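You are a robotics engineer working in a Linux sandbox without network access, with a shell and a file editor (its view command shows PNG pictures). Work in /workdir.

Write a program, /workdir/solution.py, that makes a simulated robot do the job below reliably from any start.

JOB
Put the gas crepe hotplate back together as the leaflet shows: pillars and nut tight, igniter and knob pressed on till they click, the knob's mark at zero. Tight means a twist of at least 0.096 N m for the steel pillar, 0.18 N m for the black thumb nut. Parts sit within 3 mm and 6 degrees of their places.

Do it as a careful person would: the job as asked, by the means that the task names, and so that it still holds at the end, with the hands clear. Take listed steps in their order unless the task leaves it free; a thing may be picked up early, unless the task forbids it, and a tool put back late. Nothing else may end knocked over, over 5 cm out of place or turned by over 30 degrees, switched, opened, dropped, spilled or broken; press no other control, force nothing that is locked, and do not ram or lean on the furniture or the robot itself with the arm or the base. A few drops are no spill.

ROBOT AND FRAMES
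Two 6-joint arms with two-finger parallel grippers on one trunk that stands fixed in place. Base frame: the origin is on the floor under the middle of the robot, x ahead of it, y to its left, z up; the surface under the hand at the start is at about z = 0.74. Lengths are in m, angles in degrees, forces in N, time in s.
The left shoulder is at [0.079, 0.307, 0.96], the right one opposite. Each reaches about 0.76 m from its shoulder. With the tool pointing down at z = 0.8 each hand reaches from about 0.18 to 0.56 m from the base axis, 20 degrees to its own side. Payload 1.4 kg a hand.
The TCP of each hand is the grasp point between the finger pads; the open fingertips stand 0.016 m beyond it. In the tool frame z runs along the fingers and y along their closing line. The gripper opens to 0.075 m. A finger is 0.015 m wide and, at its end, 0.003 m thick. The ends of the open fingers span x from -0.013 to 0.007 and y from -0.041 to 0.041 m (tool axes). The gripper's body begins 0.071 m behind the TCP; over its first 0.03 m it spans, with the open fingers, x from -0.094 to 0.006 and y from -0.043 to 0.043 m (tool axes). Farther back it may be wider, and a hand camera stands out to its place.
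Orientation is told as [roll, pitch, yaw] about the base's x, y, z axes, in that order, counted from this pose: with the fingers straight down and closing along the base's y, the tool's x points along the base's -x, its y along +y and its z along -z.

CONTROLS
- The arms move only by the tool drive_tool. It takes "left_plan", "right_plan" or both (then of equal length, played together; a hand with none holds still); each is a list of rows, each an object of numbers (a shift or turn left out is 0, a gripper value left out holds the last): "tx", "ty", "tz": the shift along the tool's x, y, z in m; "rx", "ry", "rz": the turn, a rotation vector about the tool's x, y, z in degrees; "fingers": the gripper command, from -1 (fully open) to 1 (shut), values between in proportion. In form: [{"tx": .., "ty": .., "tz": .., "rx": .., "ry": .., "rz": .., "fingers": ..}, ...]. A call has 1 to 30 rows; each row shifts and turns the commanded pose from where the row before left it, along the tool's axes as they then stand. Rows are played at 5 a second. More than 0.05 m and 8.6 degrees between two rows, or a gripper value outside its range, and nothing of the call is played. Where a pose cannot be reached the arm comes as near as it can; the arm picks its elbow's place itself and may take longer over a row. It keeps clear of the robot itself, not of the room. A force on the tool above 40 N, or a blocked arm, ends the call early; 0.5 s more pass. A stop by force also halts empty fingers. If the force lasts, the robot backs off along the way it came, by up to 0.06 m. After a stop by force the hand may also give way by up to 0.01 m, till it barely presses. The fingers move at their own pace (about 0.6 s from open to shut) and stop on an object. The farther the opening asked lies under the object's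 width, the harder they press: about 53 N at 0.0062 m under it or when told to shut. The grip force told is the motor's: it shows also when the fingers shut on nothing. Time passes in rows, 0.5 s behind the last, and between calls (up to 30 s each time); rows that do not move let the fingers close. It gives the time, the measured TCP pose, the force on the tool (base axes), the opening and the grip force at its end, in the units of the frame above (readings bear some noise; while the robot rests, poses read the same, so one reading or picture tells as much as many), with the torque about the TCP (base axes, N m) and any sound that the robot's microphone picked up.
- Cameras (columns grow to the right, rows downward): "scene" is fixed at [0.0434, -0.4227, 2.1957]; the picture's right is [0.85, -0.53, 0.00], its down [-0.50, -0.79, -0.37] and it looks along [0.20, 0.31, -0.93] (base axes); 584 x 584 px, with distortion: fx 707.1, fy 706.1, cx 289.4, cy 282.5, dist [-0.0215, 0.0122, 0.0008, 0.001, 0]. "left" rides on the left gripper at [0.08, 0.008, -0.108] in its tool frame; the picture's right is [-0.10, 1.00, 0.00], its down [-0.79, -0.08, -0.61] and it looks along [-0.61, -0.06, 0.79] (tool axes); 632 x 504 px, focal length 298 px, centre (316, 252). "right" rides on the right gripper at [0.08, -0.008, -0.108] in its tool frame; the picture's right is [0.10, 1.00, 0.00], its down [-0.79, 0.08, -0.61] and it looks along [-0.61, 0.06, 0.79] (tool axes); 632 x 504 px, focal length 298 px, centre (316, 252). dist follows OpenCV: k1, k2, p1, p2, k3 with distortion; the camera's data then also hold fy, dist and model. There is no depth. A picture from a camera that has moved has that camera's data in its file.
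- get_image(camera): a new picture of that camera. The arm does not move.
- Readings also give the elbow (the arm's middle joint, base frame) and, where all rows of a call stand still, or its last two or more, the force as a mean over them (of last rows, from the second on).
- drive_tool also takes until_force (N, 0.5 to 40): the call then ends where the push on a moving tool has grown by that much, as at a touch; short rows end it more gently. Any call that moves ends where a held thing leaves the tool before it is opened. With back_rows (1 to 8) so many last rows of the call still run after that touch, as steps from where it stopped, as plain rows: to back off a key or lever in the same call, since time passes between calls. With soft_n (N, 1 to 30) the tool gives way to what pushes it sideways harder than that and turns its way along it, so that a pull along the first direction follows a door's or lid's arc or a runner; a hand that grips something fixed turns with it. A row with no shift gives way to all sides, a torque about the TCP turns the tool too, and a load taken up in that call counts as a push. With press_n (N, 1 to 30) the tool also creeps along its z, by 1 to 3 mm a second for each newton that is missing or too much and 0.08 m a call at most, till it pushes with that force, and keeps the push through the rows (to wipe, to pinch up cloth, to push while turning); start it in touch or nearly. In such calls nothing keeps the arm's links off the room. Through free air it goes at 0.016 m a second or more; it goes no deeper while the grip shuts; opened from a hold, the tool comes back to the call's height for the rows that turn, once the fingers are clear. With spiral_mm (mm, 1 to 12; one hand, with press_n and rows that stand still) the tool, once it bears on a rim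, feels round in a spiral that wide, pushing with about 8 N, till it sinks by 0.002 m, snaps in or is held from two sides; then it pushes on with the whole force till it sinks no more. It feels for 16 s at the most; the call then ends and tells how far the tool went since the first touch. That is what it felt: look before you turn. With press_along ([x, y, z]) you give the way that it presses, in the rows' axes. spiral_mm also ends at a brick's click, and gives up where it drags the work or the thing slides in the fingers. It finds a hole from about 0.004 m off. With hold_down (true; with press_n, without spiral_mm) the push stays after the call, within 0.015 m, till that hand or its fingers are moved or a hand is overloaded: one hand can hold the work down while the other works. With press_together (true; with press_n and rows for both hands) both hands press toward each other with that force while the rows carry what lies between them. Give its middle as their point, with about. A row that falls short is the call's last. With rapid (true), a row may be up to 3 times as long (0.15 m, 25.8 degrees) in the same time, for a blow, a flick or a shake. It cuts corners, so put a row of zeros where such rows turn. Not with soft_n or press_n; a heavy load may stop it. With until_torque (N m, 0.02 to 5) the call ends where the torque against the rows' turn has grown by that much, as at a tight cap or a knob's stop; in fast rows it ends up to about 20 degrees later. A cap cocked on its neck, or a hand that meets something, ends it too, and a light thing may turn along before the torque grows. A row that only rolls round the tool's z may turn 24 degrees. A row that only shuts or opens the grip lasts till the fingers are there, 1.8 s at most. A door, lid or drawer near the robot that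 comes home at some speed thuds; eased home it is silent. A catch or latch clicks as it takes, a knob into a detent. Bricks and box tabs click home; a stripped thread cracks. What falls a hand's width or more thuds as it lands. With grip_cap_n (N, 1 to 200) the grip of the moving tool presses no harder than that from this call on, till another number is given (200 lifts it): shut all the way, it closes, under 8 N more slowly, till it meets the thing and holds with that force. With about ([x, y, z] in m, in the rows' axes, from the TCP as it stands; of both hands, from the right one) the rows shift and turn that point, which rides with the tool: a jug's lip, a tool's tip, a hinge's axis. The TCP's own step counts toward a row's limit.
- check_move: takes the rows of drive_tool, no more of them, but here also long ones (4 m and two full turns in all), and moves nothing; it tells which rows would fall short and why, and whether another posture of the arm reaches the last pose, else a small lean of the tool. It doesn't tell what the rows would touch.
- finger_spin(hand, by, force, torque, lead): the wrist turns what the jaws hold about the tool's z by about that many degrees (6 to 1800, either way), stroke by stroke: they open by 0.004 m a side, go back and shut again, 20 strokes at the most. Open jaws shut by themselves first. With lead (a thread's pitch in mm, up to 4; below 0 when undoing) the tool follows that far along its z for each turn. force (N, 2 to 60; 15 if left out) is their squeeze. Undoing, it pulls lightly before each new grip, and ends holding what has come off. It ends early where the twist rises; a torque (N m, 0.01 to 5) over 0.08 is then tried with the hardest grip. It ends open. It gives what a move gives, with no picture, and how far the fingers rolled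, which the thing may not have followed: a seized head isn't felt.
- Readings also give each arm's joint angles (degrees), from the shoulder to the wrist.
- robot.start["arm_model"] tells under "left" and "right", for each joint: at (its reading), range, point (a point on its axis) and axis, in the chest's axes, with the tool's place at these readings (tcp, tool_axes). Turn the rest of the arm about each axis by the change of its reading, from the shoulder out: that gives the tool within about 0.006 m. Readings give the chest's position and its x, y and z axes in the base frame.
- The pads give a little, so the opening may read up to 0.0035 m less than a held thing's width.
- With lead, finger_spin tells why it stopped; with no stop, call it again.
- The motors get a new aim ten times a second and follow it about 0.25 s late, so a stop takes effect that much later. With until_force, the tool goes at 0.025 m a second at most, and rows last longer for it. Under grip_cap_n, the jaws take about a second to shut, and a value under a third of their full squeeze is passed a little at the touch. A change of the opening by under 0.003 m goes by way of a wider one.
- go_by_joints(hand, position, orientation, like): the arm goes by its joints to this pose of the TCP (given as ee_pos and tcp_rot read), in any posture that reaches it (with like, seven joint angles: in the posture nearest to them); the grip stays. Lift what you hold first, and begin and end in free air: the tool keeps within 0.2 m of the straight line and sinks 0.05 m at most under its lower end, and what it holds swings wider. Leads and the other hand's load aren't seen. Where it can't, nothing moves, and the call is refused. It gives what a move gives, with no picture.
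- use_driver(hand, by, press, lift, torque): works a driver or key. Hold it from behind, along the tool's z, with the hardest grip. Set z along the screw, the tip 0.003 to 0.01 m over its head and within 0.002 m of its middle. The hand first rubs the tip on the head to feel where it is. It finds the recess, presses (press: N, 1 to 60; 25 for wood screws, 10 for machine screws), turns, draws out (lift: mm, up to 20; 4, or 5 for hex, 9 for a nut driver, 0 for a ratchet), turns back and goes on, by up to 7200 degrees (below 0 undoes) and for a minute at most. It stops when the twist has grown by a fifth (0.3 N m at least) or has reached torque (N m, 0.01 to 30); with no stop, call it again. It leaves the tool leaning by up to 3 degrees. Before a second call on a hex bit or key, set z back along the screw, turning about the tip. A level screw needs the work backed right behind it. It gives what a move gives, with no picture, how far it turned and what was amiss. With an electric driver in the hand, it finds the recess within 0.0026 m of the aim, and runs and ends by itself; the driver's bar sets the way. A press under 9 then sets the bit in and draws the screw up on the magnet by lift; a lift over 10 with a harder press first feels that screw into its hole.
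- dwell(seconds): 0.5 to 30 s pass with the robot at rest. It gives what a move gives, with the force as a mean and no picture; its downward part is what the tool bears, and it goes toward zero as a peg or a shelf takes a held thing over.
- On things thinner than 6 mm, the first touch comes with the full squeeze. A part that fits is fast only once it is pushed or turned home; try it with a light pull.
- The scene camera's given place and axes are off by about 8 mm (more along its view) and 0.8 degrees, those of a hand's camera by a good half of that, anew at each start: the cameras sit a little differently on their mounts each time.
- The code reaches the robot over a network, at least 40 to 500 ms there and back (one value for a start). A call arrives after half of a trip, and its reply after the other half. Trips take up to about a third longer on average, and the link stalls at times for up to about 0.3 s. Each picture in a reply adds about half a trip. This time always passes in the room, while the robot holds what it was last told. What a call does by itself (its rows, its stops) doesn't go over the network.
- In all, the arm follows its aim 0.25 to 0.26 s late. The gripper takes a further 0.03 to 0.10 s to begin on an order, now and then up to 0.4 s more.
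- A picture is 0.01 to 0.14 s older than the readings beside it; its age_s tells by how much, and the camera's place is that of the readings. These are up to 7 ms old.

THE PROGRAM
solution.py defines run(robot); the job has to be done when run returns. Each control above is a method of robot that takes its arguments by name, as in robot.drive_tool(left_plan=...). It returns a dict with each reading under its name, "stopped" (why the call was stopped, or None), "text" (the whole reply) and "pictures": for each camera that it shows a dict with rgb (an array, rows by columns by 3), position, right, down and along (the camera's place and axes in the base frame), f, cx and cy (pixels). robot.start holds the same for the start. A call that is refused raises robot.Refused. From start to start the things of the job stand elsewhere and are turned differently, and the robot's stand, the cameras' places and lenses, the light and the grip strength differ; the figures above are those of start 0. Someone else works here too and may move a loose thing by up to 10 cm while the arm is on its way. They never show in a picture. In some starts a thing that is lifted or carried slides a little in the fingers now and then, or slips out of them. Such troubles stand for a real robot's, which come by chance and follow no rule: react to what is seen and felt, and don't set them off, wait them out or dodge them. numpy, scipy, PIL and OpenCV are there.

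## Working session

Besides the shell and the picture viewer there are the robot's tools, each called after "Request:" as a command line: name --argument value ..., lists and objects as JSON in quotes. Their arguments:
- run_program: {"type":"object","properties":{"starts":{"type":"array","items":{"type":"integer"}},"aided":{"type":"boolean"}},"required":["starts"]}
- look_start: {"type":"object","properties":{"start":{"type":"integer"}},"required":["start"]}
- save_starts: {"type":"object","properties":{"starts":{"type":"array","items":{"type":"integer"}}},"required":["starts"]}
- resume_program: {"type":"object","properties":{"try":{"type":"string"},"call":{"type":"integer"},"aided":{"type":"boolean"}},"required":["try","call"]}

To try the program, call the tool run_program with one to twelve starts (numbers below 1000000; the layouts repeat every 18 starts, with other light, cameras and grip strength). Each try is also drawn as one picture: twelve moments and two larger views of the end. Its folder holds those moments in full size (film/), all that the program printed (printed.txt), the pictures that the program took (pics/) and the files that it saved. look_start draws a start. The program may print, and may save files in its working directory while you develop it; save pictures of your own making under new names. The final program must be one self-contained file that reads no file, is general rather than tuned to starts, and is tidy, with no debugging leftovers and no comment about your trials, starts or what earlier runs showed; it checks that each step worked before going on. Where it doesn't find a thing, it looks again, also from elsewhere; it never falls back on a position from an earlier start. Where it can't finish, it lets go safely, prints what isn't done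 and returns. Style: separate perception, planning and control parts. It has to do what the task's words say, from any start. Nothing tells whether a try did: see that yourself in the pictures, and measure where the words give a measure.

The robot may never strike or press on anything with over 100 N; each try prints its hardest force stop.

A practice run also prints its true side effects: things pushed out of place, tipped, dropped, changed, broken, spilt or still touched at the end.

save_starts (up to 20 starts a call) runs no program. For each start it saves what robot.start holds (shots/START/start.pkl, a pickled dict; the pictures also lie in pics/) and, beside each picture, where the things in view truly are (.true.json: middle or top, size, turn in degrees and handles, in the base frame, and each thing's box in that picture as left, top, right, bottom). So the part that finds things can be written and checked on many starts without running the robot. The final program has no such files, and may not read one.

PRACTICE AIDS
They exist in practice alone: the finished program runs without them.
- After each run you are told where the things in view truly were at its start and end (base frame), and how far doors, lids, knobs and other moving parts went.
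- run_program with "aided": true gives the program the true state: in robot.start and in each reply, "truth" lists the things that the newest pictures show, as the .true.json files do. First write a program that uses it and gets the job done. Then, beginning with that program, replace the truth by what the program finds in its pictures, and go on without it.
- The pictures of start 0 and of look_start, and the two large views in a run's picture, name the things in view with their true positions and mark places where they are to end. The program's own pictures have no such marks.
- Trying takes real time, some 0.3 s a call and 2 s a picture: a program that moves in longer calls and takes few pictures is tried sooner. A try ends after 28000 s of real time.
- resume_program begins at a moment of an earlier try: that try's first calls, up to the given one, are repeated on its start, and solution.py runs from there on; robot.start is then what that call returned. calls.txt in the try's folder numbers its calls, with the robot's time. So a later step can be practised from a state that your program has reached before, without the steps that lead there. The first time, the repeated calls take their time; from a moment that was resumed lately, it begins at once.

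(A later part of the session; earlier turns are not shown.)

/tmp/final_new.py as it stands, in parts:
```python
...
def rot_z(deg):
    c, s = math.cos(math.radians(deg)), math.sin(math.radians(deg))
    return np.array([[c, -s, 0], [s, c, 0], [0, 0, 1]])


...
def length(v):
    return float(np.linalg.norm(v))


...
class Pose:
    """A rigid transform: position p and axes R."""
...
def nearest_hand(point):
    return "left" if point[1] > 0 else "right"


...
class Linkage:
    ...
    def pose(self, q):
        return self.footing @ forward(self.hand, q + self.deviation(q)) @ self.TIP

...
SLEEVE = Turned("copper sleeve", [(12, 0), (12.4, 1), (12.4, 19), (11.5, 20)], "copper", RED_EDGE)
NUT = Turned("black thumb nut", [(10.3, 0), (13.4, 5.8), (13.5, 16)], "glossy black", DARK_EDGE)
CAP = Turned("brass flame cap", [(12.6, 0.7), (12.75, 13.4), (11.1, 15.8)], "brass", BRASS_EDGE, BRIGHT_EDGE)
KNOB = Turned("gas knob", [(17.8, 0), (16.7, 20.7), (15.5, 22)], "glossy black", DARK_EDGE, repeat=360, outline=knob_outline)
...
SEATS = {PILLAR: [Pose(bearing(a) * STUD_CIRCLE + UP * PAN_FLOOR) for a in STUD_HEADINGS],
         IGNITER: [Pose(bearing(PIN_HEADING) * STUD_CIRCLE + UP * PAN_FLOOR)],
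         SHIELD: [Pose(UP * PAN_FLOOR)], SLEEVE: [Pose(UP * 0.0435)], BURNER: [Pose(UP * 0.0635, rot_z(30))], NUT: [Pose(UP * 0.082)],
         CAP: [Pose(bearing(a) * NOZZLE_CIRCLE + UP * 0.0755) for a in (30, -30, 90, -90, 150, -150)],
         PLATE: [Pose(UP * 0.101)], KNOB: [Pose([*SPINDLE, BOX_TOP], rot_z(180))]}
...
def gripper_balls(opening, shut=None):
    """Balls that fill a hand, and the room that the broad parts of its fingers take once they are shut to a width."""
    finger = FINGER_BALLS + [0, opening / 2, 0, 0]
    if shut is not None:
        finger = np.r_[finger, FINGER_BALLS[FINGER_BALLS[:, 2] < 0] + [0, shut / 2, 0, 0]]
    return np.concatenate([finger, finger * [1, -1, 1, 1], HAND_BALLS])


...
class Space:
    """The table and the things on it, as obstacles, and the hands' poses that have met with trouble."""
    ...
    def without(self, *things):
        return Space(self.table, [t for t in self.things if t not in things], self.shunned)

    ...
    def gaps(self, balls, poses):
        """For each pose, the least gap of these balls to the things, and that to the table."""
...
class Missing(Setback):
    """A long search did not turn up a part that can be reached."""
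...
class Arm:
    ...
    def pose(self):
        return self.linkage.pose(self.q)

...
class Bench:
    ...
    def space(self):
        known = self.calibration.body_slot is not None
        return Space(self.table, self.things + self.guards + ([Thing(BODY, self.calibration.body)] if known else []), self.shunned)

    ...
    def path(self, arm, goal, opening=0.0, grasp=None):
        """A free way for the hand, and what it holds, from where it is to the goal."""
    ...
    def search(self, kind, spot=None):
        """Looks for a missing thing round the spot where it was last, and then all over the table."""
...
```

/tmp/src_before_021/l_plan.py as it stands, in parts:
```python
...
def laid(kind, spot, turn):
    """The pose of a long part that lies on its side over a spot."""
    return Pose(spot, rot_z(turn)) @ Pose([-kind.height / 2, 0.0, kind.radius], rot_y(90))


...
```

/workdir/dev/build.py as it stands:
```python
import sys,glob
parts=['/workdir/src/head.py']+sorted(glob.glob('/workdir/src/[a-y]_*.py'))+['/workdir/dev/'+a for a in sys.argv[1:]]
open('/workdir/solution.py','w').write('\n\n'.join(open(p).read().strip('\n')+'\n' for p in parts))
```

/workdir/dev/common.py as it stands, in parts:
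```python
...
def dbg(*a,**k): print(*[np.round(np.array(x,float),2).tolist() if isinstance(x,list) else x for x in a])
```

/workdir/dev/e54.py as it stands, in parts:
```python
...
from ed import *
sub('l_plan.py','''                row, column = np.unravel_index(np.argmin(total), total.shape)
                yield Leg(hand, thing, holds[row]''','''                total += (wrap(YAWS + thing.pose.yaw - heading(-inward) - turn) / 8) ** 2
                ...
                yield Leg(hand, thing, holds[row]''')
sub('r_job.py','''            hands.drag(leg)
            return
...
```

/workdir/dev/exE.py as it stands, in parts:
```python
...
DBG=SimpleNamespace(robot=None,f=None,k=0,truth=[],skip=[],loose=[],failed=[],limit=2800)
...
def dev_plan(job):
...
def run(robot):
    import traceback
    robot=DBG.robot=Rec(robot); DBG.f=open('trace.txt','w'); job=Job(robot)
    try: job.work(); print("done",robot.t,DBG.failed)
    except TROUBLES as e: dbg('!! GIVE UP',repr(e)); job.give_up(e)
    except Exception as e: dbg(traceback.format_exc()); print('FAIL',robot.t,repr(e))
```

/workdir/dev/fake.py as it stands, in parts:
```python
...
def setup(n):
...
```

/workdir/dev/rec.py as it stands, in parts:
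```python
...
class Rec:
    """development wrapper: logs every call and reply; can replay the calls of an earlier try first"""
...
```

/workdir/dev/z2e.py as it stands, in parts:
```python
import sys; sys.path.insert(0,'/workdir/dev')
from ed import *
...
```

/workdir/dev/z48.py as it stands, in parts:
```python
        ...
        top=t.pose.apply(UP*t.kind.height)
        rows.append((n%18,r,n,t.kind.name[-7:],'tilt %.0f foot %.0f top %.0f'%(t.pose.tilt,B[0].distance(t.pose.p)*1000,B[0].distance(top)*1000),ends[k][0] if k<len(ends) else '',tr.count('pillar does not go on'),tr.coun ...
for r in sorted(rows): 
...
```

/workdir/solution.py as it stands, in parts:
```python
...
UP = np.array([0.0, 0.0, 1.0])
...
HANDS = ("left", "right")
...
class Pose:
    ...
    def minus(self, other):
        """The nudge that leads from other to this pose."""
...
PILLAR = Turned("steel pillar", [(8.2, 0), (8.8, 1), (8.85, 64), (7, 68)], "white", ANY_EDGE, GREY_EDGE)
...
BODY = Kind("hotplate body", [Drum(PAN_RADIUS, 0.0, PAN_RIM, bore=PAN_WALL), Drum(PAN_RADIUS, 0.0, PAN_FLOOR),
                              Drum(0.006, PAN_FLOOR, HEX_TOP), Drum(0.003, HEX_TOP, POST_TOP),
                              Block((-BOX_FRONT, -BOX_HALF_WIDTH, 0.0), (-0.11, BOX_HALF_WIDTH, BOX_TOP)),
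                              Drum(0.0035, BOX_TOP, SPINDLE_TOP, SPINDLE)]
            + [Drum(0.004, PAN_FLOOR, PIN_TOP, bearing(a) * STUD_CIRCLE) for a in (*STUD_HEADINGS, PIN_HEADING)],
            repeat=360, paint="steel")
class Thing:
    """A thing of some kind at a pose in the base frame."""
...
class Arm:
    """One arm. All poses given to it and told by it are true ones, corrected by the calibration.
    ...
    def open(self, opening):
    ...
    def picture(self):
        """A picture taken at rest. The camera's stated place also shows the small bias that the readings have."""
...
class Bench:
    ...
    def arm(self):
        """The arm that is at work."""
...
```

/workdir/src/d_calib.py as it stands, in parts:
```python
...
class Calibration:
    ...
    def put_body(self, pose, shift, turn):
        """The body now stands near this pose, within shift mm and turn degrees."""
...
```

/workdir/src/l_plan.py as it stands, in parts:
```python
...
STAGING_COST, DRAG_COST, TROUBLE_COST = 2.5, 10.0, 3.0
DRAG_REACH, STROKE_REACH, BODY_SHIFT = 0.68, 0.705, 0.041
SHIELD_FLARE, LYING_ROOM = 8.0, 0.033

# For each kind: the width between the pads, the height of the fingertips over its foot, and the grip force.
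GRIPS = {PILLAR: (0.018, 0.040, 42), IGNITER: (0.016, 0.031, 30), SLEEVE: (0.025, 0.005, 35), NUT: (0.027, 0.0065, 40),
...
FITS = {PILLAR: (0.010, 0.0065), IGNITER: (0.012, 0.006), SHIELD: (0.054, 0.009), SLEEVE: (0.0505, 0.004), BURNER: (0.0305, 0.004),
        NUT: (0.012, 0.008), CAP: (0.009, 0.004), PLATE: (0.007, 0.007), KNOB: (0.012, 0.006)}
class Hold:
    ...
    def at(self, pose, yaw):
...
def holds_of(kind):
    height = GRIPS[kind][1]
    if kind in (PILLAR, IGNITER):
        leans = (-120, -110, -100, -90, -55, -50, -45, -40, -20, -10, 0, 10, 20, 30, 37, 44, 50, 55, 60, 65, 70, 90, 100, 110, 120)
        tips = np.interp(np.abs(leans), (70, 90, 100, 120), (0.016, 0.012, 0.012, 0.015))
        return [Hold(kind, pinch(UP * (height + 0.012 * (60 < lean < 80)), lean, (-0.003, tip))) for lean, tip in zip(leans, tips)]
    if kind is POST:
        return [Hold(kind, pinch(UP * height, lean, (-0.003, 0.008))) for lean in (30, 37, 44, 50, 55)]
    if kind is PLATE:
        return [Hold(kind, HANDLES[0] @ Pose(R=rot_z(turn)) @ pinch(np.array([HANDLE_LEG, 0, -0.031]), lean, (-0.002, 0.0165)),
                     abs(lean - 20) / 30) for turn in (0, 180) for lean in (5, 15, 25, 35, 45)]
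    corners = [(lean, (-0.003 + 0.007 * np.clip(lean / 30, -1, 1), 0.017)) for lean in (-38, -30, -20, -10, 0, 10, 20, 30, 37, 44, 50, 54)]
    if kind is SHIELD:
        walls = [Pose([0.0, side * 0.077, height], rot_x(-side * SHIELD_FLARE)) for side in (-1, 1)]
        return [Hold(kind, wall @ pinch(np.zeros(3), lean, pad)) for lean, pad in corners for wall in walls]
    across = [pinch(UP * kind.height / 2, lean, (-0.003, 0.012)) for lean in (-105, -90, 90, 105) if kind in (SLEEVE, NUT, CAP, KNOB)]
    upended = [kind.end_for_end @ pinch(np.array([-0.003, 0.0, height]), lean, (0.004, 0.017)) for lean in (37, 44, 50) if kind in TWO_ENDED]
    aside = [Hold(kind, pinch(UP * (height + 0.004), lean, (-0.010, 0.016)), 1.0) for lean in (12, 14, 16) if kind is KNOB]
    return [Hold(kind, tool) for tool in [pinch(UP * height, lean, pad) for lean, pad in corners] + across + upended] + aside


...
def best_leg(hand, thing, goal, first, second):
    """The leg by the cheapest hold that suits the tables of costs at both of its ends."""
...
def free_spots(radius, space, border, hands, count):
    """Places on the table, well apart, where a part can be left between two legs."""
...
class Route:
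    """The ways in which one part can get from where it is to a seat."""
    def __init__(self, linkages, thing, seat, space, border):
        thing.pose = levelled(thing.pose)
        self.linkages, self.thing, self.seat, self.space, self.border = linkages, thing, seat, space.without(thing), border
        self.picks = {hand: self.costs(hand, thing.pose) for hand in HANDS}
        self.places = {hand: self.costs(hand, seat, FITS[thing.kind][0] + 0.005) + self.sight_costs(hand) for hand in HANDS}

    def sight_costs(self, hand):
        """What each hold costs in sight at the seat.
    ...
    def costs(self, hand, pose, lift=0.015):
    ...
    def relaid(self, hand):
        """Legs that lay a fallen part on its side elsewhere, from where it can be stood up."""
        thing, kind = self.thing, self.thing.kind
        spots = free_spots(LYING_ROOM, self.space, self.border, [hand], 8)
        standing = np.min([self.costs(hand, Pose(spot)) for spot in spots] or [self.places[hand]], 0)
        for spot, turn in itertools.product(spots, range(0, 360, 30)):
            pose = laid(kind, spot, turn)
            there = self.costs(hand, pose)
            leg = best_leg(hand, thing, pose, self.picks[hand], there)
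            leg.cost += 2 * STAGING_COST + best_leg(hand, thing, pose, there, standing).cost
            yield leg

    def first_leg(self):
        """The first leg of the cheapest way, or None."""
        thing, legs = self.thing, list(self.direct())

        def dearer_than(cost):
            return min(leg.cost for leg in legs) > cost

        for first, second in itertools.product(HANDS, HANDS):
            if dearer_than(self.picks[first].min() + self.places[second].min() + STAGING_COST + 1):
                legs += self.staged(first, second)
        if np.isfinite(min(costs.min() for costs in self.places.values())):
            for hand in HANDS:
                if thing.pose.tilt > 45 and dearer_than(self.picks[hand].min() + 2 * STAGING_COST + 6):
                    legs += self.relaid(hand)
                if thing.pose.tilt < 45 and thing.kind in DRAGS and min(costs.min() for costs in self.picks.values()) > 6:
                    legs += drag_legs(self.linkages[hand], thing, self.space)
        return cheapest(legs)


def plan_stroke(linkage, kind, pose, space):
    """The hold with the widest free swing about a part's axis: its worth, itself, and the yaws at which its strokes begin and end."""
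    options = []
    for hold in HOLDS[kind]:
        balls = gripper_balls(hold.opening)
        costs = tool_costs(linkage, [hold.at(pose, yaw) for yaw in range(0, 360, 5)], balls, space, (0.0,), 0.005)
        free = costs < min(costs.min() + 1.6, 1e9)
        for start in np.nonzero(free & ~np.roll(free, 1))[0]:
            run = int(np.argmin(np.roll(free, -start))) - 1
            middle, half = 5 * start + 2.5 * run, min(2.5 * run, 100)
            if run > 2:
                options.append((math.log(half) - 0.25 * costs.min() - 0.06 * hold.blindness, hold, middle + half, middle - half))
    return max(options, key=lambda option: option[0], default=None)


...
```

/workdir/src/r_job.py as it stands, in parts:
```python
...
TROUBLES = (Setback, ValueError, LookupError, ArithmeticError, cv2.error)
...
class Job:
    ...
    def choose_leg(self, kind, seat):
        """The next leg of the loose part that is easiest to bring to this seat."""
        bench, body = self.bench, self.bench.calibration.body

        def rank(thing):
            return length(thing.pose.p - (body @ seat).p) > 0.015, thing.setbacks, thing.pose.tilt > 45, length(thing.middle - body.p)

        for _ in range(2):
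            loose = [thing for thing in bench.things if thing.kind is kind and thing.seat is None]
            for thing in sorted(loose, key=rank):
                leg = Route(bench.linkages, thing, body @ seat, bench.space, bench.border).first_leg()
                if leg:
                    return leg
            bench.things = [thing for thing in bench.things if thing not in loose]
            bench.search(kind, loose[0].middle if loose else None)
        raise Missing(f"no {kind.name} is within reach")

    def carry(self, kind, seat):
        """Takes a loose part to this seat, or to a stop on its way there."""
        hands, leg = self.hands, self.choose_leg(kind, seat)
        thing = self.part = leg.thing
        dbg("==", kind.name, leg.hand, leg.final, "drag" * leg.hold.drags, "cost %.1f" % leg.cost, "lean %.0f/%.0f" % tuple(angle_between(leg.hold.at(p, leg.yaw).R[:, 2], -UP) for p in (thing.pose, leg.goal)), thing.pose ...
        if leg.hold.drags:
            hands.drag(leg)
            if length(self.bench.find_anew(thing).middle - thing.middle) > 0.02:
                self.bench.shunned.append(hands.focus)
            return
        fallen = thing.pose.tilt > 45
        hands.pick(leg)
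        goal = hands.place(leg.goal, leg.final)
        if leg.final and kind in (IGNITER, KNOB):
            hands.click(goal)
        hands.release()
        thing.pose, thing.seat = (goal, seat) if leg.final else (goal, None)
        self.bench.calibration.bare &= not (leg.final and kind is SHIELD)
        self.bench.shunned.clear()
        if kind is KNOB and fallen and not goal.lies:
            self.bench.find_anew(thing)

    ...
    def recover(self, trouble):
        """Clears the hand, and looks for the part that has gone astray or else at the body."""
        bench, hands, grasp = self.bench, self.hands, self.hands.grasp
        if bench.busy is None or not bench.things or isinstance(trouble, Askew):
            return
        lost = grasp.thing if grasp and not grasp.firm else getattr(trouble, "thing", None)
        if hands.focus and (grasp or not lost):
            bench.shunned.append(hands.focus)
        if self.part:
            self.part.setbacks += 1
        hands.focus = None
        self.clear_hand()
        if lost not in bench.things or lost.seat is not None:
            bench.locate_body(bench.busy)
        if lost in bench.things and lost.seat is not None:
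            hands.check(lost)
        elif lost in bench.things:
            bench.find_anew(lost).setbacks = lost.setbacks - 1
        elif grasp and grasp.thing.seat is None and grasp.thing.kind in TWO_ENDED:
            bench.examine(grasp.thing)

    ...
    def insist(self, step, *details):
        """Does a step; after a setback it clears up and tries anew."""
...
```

```bash
cd /workdir/dev; cp -r ../src /tmp/src_bak_1925; cat > /tmp/e1.py <<'E'
import sys; sys.path.insert(0,'/workdir/dev'); from ed import *
sub('l_plan.py','''def plan_stroke(''','''def plan_clearing(linkages, thing, seat, space, border):
    """The leg that sets aside a small loose part which keeps the fingers from this one; None if there is no such part."""
    crowd = [other for other in space.things if other is not thing and other.seat is None and other.kind in SMALL
             and length(other.middle - thing.middle) < 0.15]
    wanted = Route(linkages, thing, seat, space.without(*crowd), border).first_leg() if crowd else None
    if wanted is None:
        return None
    balls, tool = gripper_balls(wanted.hold.opening), wanted.hold.at(thing.pose, wanted.yaw)
    for other in sorted(crowd, key=lambda other: Space(space.table, [other]).gaps(balls, [tool])[0][0])[:3]:
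        for spot in free_spots(other.kind.radius, space, border, [nearest_hand(other.middle)], 2):
            leg = Route(linkages, other, Pose(spot), space, border).first_leg()
            if leg:
                leg.final = False
                return leg
    return None


def plan_stroke(''')
sub('l_plan.py','''SHIELD_FLARE, LYING_ROOM = 8.0, 0.033
''','''SHIELD_FLARE, LYING_ROOM = 8.0, 0.033
SMALL = (SLEEVE, NUT, CAP, KNOB)
''')
sub('l_plan.py','''if kind in (SLEEVE, NUT, CAP, KNOB)]''','''if kind in SMALL]''')
cut('r_job.py','''        """The next leg of the loose part that is easiest''','''    def carry(''','''        """The next leg of the loose part that is easiest to bring to this seat, or else that of a part which is in its way."""
        bench, body = self.bench, self.bench.calibration.body

        def rank(thing):
            return length(thing.pose.p - (body @ seat).p) > 0.015, thing.setbacks, thing.pose.tilt > 45, length(thing.middle - body.p)

        for _ in range(2):
            loose = sorted((thing for thing in bench.things if thing.kind is kind and thing.seat is None), key=rank)
            for plan, thing in itertools.product((plan_carry, plan_clearing), loose):
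                leg = plan(bench.linkages, thing, body @ seat, bench.space, bench.border)
                if leg:
                    return leg
            bench.things = [thing for thing in bench.things if thing not in loose]
            bench.search(kind, loose[0].middle if loose else None)
        raise Missing(f"no {kind.name} is within reach")

''')
sub('l_plan.py','''def plan_clearing(''','''def plan_carry(linkages, thing, seat, space, border):
    """The first leg of a part's way to a seat, or None."""
    return Route(linkages, thing, seat, space, border).first_leg()


def plan_clearing(''')
sub('l_plan.py','wanted = Route(linkages, thing, seat, space.without(*crowd), border).first_leg() if crowd','wanted = plan_carry(linkages, thing, seat, space.without(*crowd), border) if crowd')
sub('l_plan.py','leg = Route(linkages, other, Pose(spot), space, border).first_leg()','leg = plan_carry(linkages, other, Pose(spot), space, border)')
sub('r_job.py','if kind is KNOB and fallen','if thing.kind is KNOB and fallen')
sub('r_job.py','dbg("==", kind.name,','dbg("==", thing.kind.name,')
E
python3 /tmp/e1.py; cat common.py layouts.py | head -60; cat > z60.py <<'E'
from fake import *
import time
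for turn in (-44,46,136,226):
    job,B,b=setup(2)
    b=Pose([.634,.028,.74],rot_z(3)); B.calibration.put_body(b,1,1)
    for kind,seats in SEATS.items():
        if kind is SLEEVE: break
        for t,s in zip([t for t in B.things if t.kind is kind],seats): t.pose=b@s; t.seat=s
    print([ (t.pose.p*1000).round() for t in B.things if t.kind is CAP])
    sl=[t for t in B.things if t.kind is SLEEVE][0]; sl.pose=laid(SLEEVE,np.array([.527,-.259,B.table]),turn)
    for k in range(6):
        t0=time.time()
        B.search=lambda *a: (_ for _ in ()).throw(Missing('search'))
        try: leg=job.choose_leg(SLEEVE,SEATS[SLEEVE][0])
        except Missing as e: print('  none',e); break
        print(' ',turn,leg.thing.kind.name,leg.hand,leg.final,'%.1f'%leg.cost,(leg.thing.middle*1000).round(),(leg.goal.p*1000).round(),'tilt %.0f'%leg.goal.tilt,'%.1fs'%(time.time()-t0))
        if leg.final: break
        leg.thing.pose=leg.goal
E
python3 z60.py
```

```text
import sys,glob
for _f in ['head.py']+sorted(x.split('/')[-1] for x in glob.glob('/workdir/src/[a-y]_*.py')):
    exec(compile(open('/workdir/src/'+_f).read(),'/workdir/src/'+_f,'exec'))
from load import load
np.set_printoptions(precision=4,suppress=True,linewidth=170)
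def views(run):
    V=[];w={'left':.075,'right':.075}
    for n,name,kw,r,t in load(run):
        for h in HANDS: w[h]=r.get(h+'_width',w[h])
        if name!='get_image' or kw['camera']=='scene': continue
        h=kw['camera']; v=View(r['pictures'][h],h,w[h]); v.n=n; v.truth=r.get('truth'); V.append(v)
    return V
def draw(v,items,s=2,box=None):
    im=cv2.resize(v.rgb.astype(np.uint8),None,fx=s,fy=s,interpolation=cv2.INTER_CUBIC)
    for uv,col in items:
        for u in np.reshape(uv,(-1,2)):
            if np.abs(u).max()<3000: cv2.circle(im,tuple(np.rint(((u+.5)*s-.5)*8).astype(int)),8,col,-1,cv2.LINE_AA,3)
    if box is not None: im=im[int(box[1]*s):int(box[3]*s),int(box[0]*s):int(box[2]*s)]
    return im
def tile(ims,cols,path='/workdir/view/a.png'):
    h=max(i.shape[0] for i in ims);w=max(i.shape[1] for i in ims)
    ims=[np.pad(i,((0,h-i.shape[0]),(0,w-i.shape[1]),(0,0))) for i in ims]
    while len(ims)%cols: ims.append(ims[0]*0)
    cv2.imwrite(path,np.vstack([np.hstack(ims[i:i+cols]) for i in range(0,len(ims),cols)])[...,::-1])
def ortho_img(v,pose,x0,x1,y0,y1,z,res=.00025):
    """top view: rows = +x downward, cols = +y"""
    X,Y=np.meshgrid(np.arange(x0,x1,res),np.arange(y0,y1,res),indexing='ij')
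    return cv2.remap(v.rgb,np.float32(v.project(pose.apply(np.stack([X,Y,0*X+z],-1)))),None,1)
def plot(curves,xr,yr,size=200):
    im=np.full((size,size,3),255,np.uint8); f=lambda x,y:np.c_[(np.array(x)-xr[0])/(xr[1]-xr[0])*size,(yr[1]-np.array(y))/(yr[1]-yr[0])*size].astype(np.int32)
    cv2.rectangle(im,(0,0),(size-1,size-1),(0,0,0))
    for x,y,c in curves: cv2.polylines(im,[f(x,y)],False,c,1,cv2.LINE_AA)
    return im
def calibrated(run,hands=('left',),count=5):
    V=views(run); C=Calibration(); first=True
    for h in hands:
        W=[v for v in V if v.hand==h][:count]; C.learn_mount(W)
        if first: C.put_body(Pose(find_red_box(W[0],C.table)+[.145,0,0]),15,6); first=False
        for v in W: C.place_view(v); C.sight_body(v); C.solve(True)
    return C
def find_red_box(v,t): return max(red_patches(v,t),key=lambda p:-abs(p[1]))
def dbg(*a,**k): print(*[np.round(np.array(x,float),2).tolist() if isinstance(x,list) else x for x in a])
from common import *
import pickle,glob
from lay import things as shot_things
KN={k.name:k for k in set(INVENTORY)}
def layout(n):
    f=[g for g in sorted(glob.glob('/workdir/runs/01[56]_start*/found.pkl')) if int(g.split('start')[1].split('/')[0])%18==n][0]
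    d=pickle.load(open(f,'rb')); F=[Thing(KN[t[0]],Pose(t[1],t[2])) for t in d[2]]
    for t in F:
        if t.pose.tilt<45: t.pose=Pose([*t.pose.p[:2],d[0][2]+(BOARD_TOP if t.pose.p[2]-d[0][2]>.007 else 0)],rot_z(t.pose.yaw))
    return Pose(d[0],d[1]),F,d
if __name__=='__main__':
    for n in (1,4,6,10,11,17):
        b,F,d=layout(n); T=shot_things(n); tb=[t for t in T if t['name']=='hotplate body'][0]
        Rt=rot_z(tb['yaw']+90); G=b@Pose(np.r_[tb['centre'][:2],.74]+Rt@[.0185,0,0],Rt).inv()
        print(n,' '.join('%s %.2f[%.0f]'%(f.kind.name.split()[-1][:3],t[3],1000*min([length(G.apply(u['centre'])-f.middle) for u in T if u['name']==f.kind.name],default=-.001)) for f,t in zip(F,d[2])))
[array([ 500., -188.,  740.]), array([443., -41., 740.]), array([ 581., -232.,  740.]), array([ 560., -283.,  740.]), array([ 502., -247.,  740.]), array([ 434., -295.,  740.])]
  -44 copper sleeve right False 9.1 [ 527. -259.  752.] [ 505. -351.  752.] tilt 90 3.4s
  -44 copper sleeve right False 9.0 [ 500. -360.  752.] [ 505. -351.  752.] tilt 90 3.4s
  -44 copper sleeve right False 9.0 [ 500. -360.  752.] [ 505. -351.  752.] tilt 90 3.5s
  -44 copper sleeve right False 9.0 [ 500. -360.  752.] [ 505. -351.  752.] tilt 90 3.6s
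  -44 copper sleeve right False 9.0 [ 500. -360.  752.] [ 505. -351.  752.] tilt 90 3.5s
  -44 copper sleeve right False 9.0 [ 500. -360.  752.] [ 505. -351.  752.] tilt 90 3.3s
[array([ 500., -188.,  740.]), array([443., -41., 740.]), array([ 581., -232.,  740.]), array([ 560., -283.,  740.]), array([ 502., -247.,  740.]), array([ 434., -295.,  740.])]
  46 brass flame cap right False 0.2 [ 502. -247.  748.] [ 500. -360.  740.] tilt 0 3.5s
  46 copper sleeve right False 9.3 [ 527. -259.  752.] [ 500. -250.  752.] tilt 90 3.2s
  46 copper sleeve right False 9.0 [ 500. -260.  752.] [ 500. -250.  752.] tilt 90 3.1s
  46 copper sleeve right False 9.0 [ 500. -260.  752.] [ 500. -250.  752.] tilt 90 3.1s
  46 copper sleeve right False 9.0 [ 500. -260.  752.] [ 500. -250.  752.] tilt 90 3.1s
  46 copper sleeve right False 9.0 [ 500. -260.  752.] [ 500. -250.  752.] tilt 90 3.1s
[array([ 500., -188.,  740.]), array([443., -41., 740.]), array([ 581., -232.,  740.]), array([ 560., -283.,  740.]), array([ 502., -247.,  740.]), array([ 434., -295.,  740.])]
  136 copper sleeve right False 9.0 [ 527. -259.  752.] [ 505. -351.  752.] tilt 90 3.3s
  136 copper sleeve right False 9.0 [ 500. -360.  752.] [ 505. -351.  752.] tilt 90 3.4s
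  136 copper sleeve right False 9.0 [ 500. -360.  752.] [ 505. -351.  752.] tilt 90 3.6s
  136 copper sleeve right False 9.0 [ 500. -360.  752.] [ 505. -351.  752.] tilt 90 3.5s
  136 copper sleeve right False 9.0 [ 500. -360.  752.] [ 505. -351.  752.] tilt 90 3.6s
  136 copper sleeve right False 9.0 [ 500. -360.  752.] [ 505. -351.  752.] tilt 90 3.5s
[array([ 500., -188.,  740.]), array([443., -41., 740.]), array([ 581., -232.,  740.]), array([ 560., -283.,  740.]), array([ 502., -247.,  740.]), array([ 434., -295.,  740.])]
  226 brass flame cap right False 0.2 [ 502. -247.  748.] [ 500. -360.  740.] tilt 0 3.6s
  226 copper sleeve right False 9.3 [ 527. -259.  752.] [ 500. -250.  752.] tilt 90 3.3s
  226 copper sleeve right False 9.0 [ 500. -260.  752.] [ 500. -250.  752.] tilt 90 3.3s
  226 copper sleeve right False 9.0 [ 500. -260.  752.] [ 500. -250.  752.] tilt 90 3.3s
  226 copper sleeve right False 9.0 [ 500. -260.  752.] [ 500. -250.  752.] tilt 90 3.2s
  226 copper sleeve right False 9.0 [ 500. -260.  752.] [ 500. -250.  752.] tilt 90 3.2s
```

```bash
cd /workdir/dev; cat > /tmp/e2.py <<'E'
import sys; sys.path.insert(0,'/workdir/dev'); from ed import *
sub('l_plan.py','''        self.places = {hand: self.costs(hand, seat, FITS[thing.kind][0] + 0.005) + self.sight_costs(hand) for hand in HANDS}
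''','''        self.places = {hand: self.costs(hand, seat, FITS[thing.kind][0] + 0.005) + self.sight_costs(hand) for hand in HANDS}
        self.landing = min(costs.min() for costs in self.places.values())
''')
sub('l_plan.py','leg.cost += 2 * STAGING_COST + best_leg(hand, thing, pose, there, standing).cost','leg.cost += 2 * STAGING_COST + best_leg(hand, thing, pose, there, standing).cost + self.landing')
sub('l_plan.py','if np.isfinite(min(costs.min() for costs in self.places.values())):','if np.isfinite(self.landing):')
sub('l_plan.py','dearer_than(self.picks[hand].min() + 2 * STAGING_COST + 6)','dearer_than(self.picks[hand].min() + self.landing + 2 * STAGING_COST + 6)')
sub('r_job.py','if hands.focus and (grasp or not lost):','if hands.focus and (grasp or not lost or lost.seat is not None):')
E
python3 /tmp/e2.py; sed -i 's/for turn in (-44,46,136,226)/for turn in (-44,46)/' z60.py; python3 z60.py
cat > modeI.py <<'E'
def MODE(job,B): pass
def run(robot):
    import traceback
    robot=DBG.robot=Rec(robot); DBG.f=open('trace.txt','w'); job=Job(robot); b=job.bench; DBG.limit=430
    class Stop(BaseException): pass
    turn=Arm.turn; count=[0]
    def watched(arm,*poses,torque):
        count[0]+=1
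        if count[0]>5 or robot.t>420: raise Stop
        if count[0]<=2: dbg('before turn',arm.opening*1000,arm.q,view=arm.picture(),things=[Thing(BODY,b.calibration.body)])
        r=turn(arm,*poses,torque=torque)
        dbg('turned',r,arm.opening*1000,arm.q,arm.aim)
        return r
    regrip=Arm.regrip
    def regripped(arm,*poses,**kw):
        try: regrip(arm,*poses,**kw)
        finally: dbg('regripped',arm.opening*1000,arm.q,arm.aim,arm.pose.minus(poses[-1]),view=arm.picture(),things=[Thing(BODY,b.calibration.body)])
    Arm.turn=watched; Arm.regrip=regripped
    try:
        job.insist(b.survey); dev_plan(job)
        job.insist(job.shift_body)
        job.insist(job.mount,PILLAR,SEATS[PILLAR][0]); print('done',robot.t)
    except Stop: print('stopped',robot.t)
    except TROUBLES as e: dbg('!! GIVE UP',repr(e)); print('gave up',e)
    except Exception as e: dbg(traceback.format_exc()); print('FAIL',robot.t,repr(e))
E
python3 build.py rec.py exE.py modeI.py; python3 -m py_compile ../solution.py; grep -n "DBG.limit" ../solution.py
```

```text
[array([ 500., -188.,  740.]), array([443., -41., 740.]), array([ 581., -232.,  740.]), array([ 560., -283.,  740.]), array([ 502., -247.,  740.]), array([ 434., -295.,  740.])]
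  -44 copper sleeve right False 15.8 [ 527. -259.  752.] [ 505. -351.  752.] tilt 90 3.5s
  -44 copper sleeve right True 13.6 [ 500. -360.  752.] [634.  28. 784.] tilt 0 2.2s
[array([ 500., -188.,  740.]), array([443., -41., 740.]), array([ 581., -232.,  740.]), array([ 560., -283.,  740.]), array([ 502., -247.,  740.]), array([ 434., -295.,  740.])]
  46 brass flame cap right False 0.2 [ 502. -247.  748.] [ 500. -360.  740.] tilt 0 3.5s
  46 copper sleeve right False 16.0 [ 527. -259.  752.] [ 500. -250.  752.] tilt 90 3.2s
  46 copper sleeve right True 14.2 [ 500. -260.  752.] [634.  28. 784.] tilt 0 2.2s
3224:                if self.bench.robot.t > DBG.limit: raise Setback("dev time")  #DBG
3235:                if self.bench.robot.t > DBG.limit: raise Setback("dev time")  #DBG
3336:    robot=DBG.robot=Rec(robot); DBG.f=open('trace.txt','w'); job=Job(robot); b=job.bench; DBG.limit=430
```

Request:
run_program --starts '[247,229,1003,1021]' --aided true

```text
start 247: the program ran to its end; ended at 276 s after 135 calls; force stops 0; side effects: gg pillar2 is still touched; picture: runs/032_start247/film.png
truly, at the start (base frame, m): hotplate body middle [0.532, -0.088, 0.787], turned -89.0 degrees; blue drip shield middle [0.61, -0.331, 0.749], turned -86.0 degrees; copper sleeve middle [0.466, -0.254, 0.75], turned 33.0 degrees; star burner middle [0.68, -0.549, 0.751], turned -112.0 degrees; brass flame cap middle [0.327, -0.043, 0.748], turned 86.0 degrees; brass flame cap middle [0.341, -0.309, 0.748], turned -78.0 degrees; brass flame cap middle [0.419, -0.321, 0.748], turned -76.0 degrees; brass flame cap middle [0.417, -0.498, 0.748], turned 127.0 degrees; brass flame cap middle [0.494, -0.351, 0.748], turned -91.0 degrees; brass flame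 cap middle [0.311, -0.116, 0.748], turned -147.0 degrees; baking plate middle [0.581, 0.198, 0.762], turned -95.0 degrees; steel pillar middle [0.429, 0.381, 0.774], turned -40.0 degrees; steel pillar middle [0.356, 0.247, 0.786], turned -94.0 degrees; steel pillar middle [0.4, 0.205, 0.774], turned -165.0 degrees; white igniter middle [0.41, 0.127, 0.769], turned 167.0 degrees; black thumb nut middle [0.78, -0.16, 0.748], turned -25.0 degrees
truly, at the end (base frame, m): hotplate body middle [0.515, -0.061, 0.787], turned -81.0 degrees; blue drip shield middle [0.61, -0.331, 0.749], turned -86.0 degrees; copper sleeve middle [0.466, -0.254, 0.75], turned 33.0 degrees; star burner middle [0.68, -0.549, 0.751], turned -112.0 degrees; brass flame cap middle [0.327, -0.043, 0.748], turned 86.0 degrees; brass flame cap middle [0.341, -0.309, 0.748], turned -78.0 degrees; brass flame cap middle [0.419, -0.321, 0.748], turned -76.0 degrees; brass flame cap middle [0.417, -0.498, 0.748], turned 127.0 degrees; brass flame cap middle [0.494, -0.351, 0.748], turned -91.0 degrees; brass flame cap middle [0.311, -0.116, 0.748], turned -147.0 degrees; baking plate middle [0.581, 0.198, 0.762], turned -95.0 degrees; steel pillar middle [0.429, 0.381, 0.774], turned -40.0 degrees; steel pillar middle [0.354, 0.247, 0.786], turned -95.0 degrees; steel pillar middle [0.631, -0.043, 0.817], turned 173.0 degrees; white igniter middle [0.41, 0.127, 0.769], turned 167.0 degrees; black thumb nut middle [0.78, -0.16, 0.748], turned -25.0 degrees
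FAIL 275.3 AttributeError("'Kind' object has no attribute 'outline'")

start 229: the program ran to its end; ended at 313 s after 157 calls; force stops 0; side effects: gg pillar2 is still touched; picture: runs/032_start229/film.png
truly, at the start (base frame, m): hotplate body middle [0.532, -0.088, 0.787], turned -89.0 degrees; blue drip shield middle [0.61, -0.331, 0.749], turned -86.0 degrees; copper sleeve middle [0.466, -0.254, 0.75], turned 33.0 degrees; star burner middle [0.68, -0.549, 0.751], turned -112.0 degrees; brass flame cap middle [0.327, -0.043, 0.748], turned 86.0 degrees; brass flame cap middle [0.341, -0.309, 0.748], turned -78.0 degrees; brass flame cap middle [0.419, -0.321, 0.748], turned -76.0 degrees; brass flame cap middle [0.417, -0.498, 0.748], turned 127.0 degrees; brass flame cap middle [0.494, -0.351, 0.748], turned -91.0 degrees; brass flame cap middle [0.311, -0.116, 0.748], turned -147.0 degrees; baking plate middle [0.581, 0.198, 0.762], turned -95.0 degrees; steel pillar middle [0.429, 0.381, 0.774], turned -40.0 degrees; steel pillar middle [0.356, 0.247, 0.786], turned -94.0 degrees; steel pillar middle [0.4, 0.205, 0.774], turned -165.0 degrees; white igniter middle [0.41, 0.127, 0.769], turned 167.0 degrees; black thumb nut middle [0.78, -0.16, 0.748], turned -25.0 degrees
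truly, at the end (base frame, m): hotplate body middle [0.514, -0.06, 0.787], turned -80.0 degrees; blue drip shield middle [0.61, -0.331, 0.749], turned -86.0 degrees; copper sleeve middle [0.466, -0.254, 0.75], turned 33.0 degrees; star burner middle [0.68, -0.549, 0.751], turned -112.0 degrees; brass flame cap middle [0.327, -0.043, 0.748], turned 86.0 degrees; brass flame cap middle [0.341, -0.309, 0.748], turned -78.0 degrees; brass flame cap middle [0.419, -0.321, 0.748], turned -76.0 degrees; brass flame cap middle [0.417, -0.498, 0.748], turned 127.0 degrees; brass flame cap middle [0.494, -0.351, 0.748], turned -91.0 degrees; brass flame cap middle [0.311, -0.116, 0.748], turned -147.0 degrees; baking plate middle [0.581, 0.198, 0.762], turned -95.0 degrees; steel pillar middle [0.429, 0.381, 0.774], turned -40.0 degrees; steel pillar middle [0.354, 0.247, 0.786], turned -95.0 degrees; steel pillar middle [0.629, -0.041, 0.817], turned 149.0 degrees; white igniter middle [0.41, 0.127, 0.769], turned 167.0 degrees; black thumb nut middle [0.78, -0.16, 0.748], turned -25.0 degrees
FAIL 312.6 AttributeError("'Kind' object has no attribute 'outline'")

start 1003: the program ran to its end; ended at 486 s after 202 calls; force stops 0; side effects: gg pillar2 is still touched; picture: runs/032_start1003/film.png
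truly, at the start (base frame, m): hotplate body middle [0.532, -0.088, 0.787], turned -89.0 degrees; blue drip shield middle [0.61, -0.331, 0.749], turned -86.0 degrees; copper sleeve middle [0.466, -0.254, 0.75], turned 33.0 degrees; star burner middle [0.68, -0.549, 0.751], turned -112.0 degrees; brass flame cap middle [0.327, -0.043, 0.748], turned 86.0 degrees; brass flame cap middle [0.341, -0.309, 0.748], turned -78.0 degrees; brass flame cap middle [0.419, -0.321, 0.748], turned -76.0 degrees; brass flame cap middle [0.417, -0.498, 0.748], turned 127.0 degrees; brass flame cap middle [0.494, -0.351, 0.748], turned -91.0 degrees; brass flame cap middle [0.311, -0.116, 0.748], turned -147.0 degrees; baking plate middle [0.581, 0.198, 0.762], turned -95.0 degrees; steel pillar middle [0.429, 0.381, 0.774], turned -40.0 degrees; steel pillar middle [0.356, 0.247, 0.786], turned -94.0 degrees; steel pillar middle [0.4, 0.205, 0.774], turned -165.0 degrees; white igniter middle [0.41, 0.127, 0.769], turned 167.0 degrees; black thumb nut middle [0.78, -0.16, 0.748], turned -25.0 degrees
truly, at the end (base frame, m): hotplate body middle [0.512, -0.06, 0.787], turned -81.0 degrees; blue drip shield middle [0.61, -0.331, 0.749], turned -86.0 degrees; copper sleeve middle [0.466, -0.254, 0.75], turned 33.0 degrees; star burner middle [0.68, -0.549, 0.751], turned -112.0 degrees; brass flame cap middle [0.327, -0.043, 0.748], turned 86.0 degrees; brass flame cap middle [0.341, -0.309, 0.748], turned -78.0 degrees; brass flame cap middle [0.419, -0.321, 0.748], turned -76.0 degrees; brass flame cap middle [0.417, -0.498, 0.748], turned 127.0 degrees; brass flame cap middle [0.494, -0.351, 0.748], turned -91.0 degrees; brass flame cap middle [0.311, -0.116, 0.748], turned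 -147.0 degrees; baking plate middle [0.581, 0.198, 0.762], turned -95.0 degrees; steel pillar middle [0.429, 0.381, 0.774], turned -40.0 degrees; steel pillar middle [0.354, 0.247, 0.786], turned -95.0 degrees; steel pillar middle [0.627, -0.041, 0.817], turned 173.0 degrees; white igniter middle [0.41, 0.127, 0.769], turned 167.0 degrees; black thumb nut middle [0.78, -0.16, 0.748], turned -25.0 degrees
stopped 486.2

start 1021: the program ran to its end; ended at 257 s after 126 calls; force stops 0; side effects: gg pillar2 is still touched; picture: runs/032_start1021/film.png
truly, at the start (base frame, m): hotplate body middle [0.532, -0.088, 0.787], turned -89.0 degrees; blue drip shield middle [0.61, -0.331, 0.749], turned -86.0 degrees; copper sleeve middle [0.466, -0.254, 0.75], turned 33.0 degrees; star burner middle [0.68, -0.549, 0.751], turned -112.0 degrees; brass flame cap middle [0.327, -0.043, 0.748], turned 86.0 degrees; brass flame cap middle [0.341, -0.309, 0.748], turned -78.0 degrees; brass flame cap middle [0.419, -0.321, 0.748], turned -76.0 degrees; brass flame cap middle [0.417, -0.498, 0.748], turned 127.0 degrees; brass flame cap middle [0.494, -0.351, 0.748], turned -91.0 degrees; brass flame cap middle [0.311, -0.116, 0.748], turned -147.0 degrees; baking plate middle [0.581, 0.198, 0.762], turned -95.0 degrees; steel pillar middle [0.429, 0.381, 0.774], turned -40.0 degrees; steel pillar middle [0.356, 0.247, 0.786], turned -94.0 degrees; steel pillar middle [0.4, 0.205, 0.774], turned -165.0 degrees; white igniter middle [0.41, 0.127, 0.769], turned 167.0 degrees; black thumb nut middle [0.78, -0.16, 0.748], turned -25.0 degrees
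truly, at the end (base frame, m): hotplate body middle [0.514, -0.064, 0.787], turned -81.0 degrees; blue drip shield middle [0.61, -0.331, 0.749], turned -86.0 degrees; copper sleeve middle [0.466, -0.254, 0.75], turned 33.0 degrees; star burner middle [0.68, -0.549, 0.751], turned -112.0 degrees; brass flame cap middle [0.341, -0.309, 0.748], turned -78.0 degrees; brass flame cap middle [0.419, -0.321, 0.748], turned -76.0 degrees; brass flame cap middle [0.417, -0.498, 0.748], turned 127.0 degrees; brass flame cap middle [0.494, -0.351, 0.748], turned -91.0 degrees; brass flame cap middle [0.311, -0.116, 0.748], turned -147.0 degrees; baking plate middle [0.581, 0.198, 0.762], turned -95.0 degrees; steel pillar middle [0.429, 0.381, 0.774], turned -40.0 degrees; steel pillar middle [0.354, 0.247, 0.786], turned -95.0 degrees; steel pillar middle [0.629, -0.045, 0.817], turned 163.0 degrees; white igniter middle [0.41, 0.127, 0.769], turned 167.0 degrees; black thumb nut middle [0.78, -0.16, 0.748], turned -25.0 degrees; peg board middle [0.364, 0.254, 0.75], turned -95.0 degrees
FAIL 256.6 AttributeError("'Kind' object has no attribute 'outline'")
```

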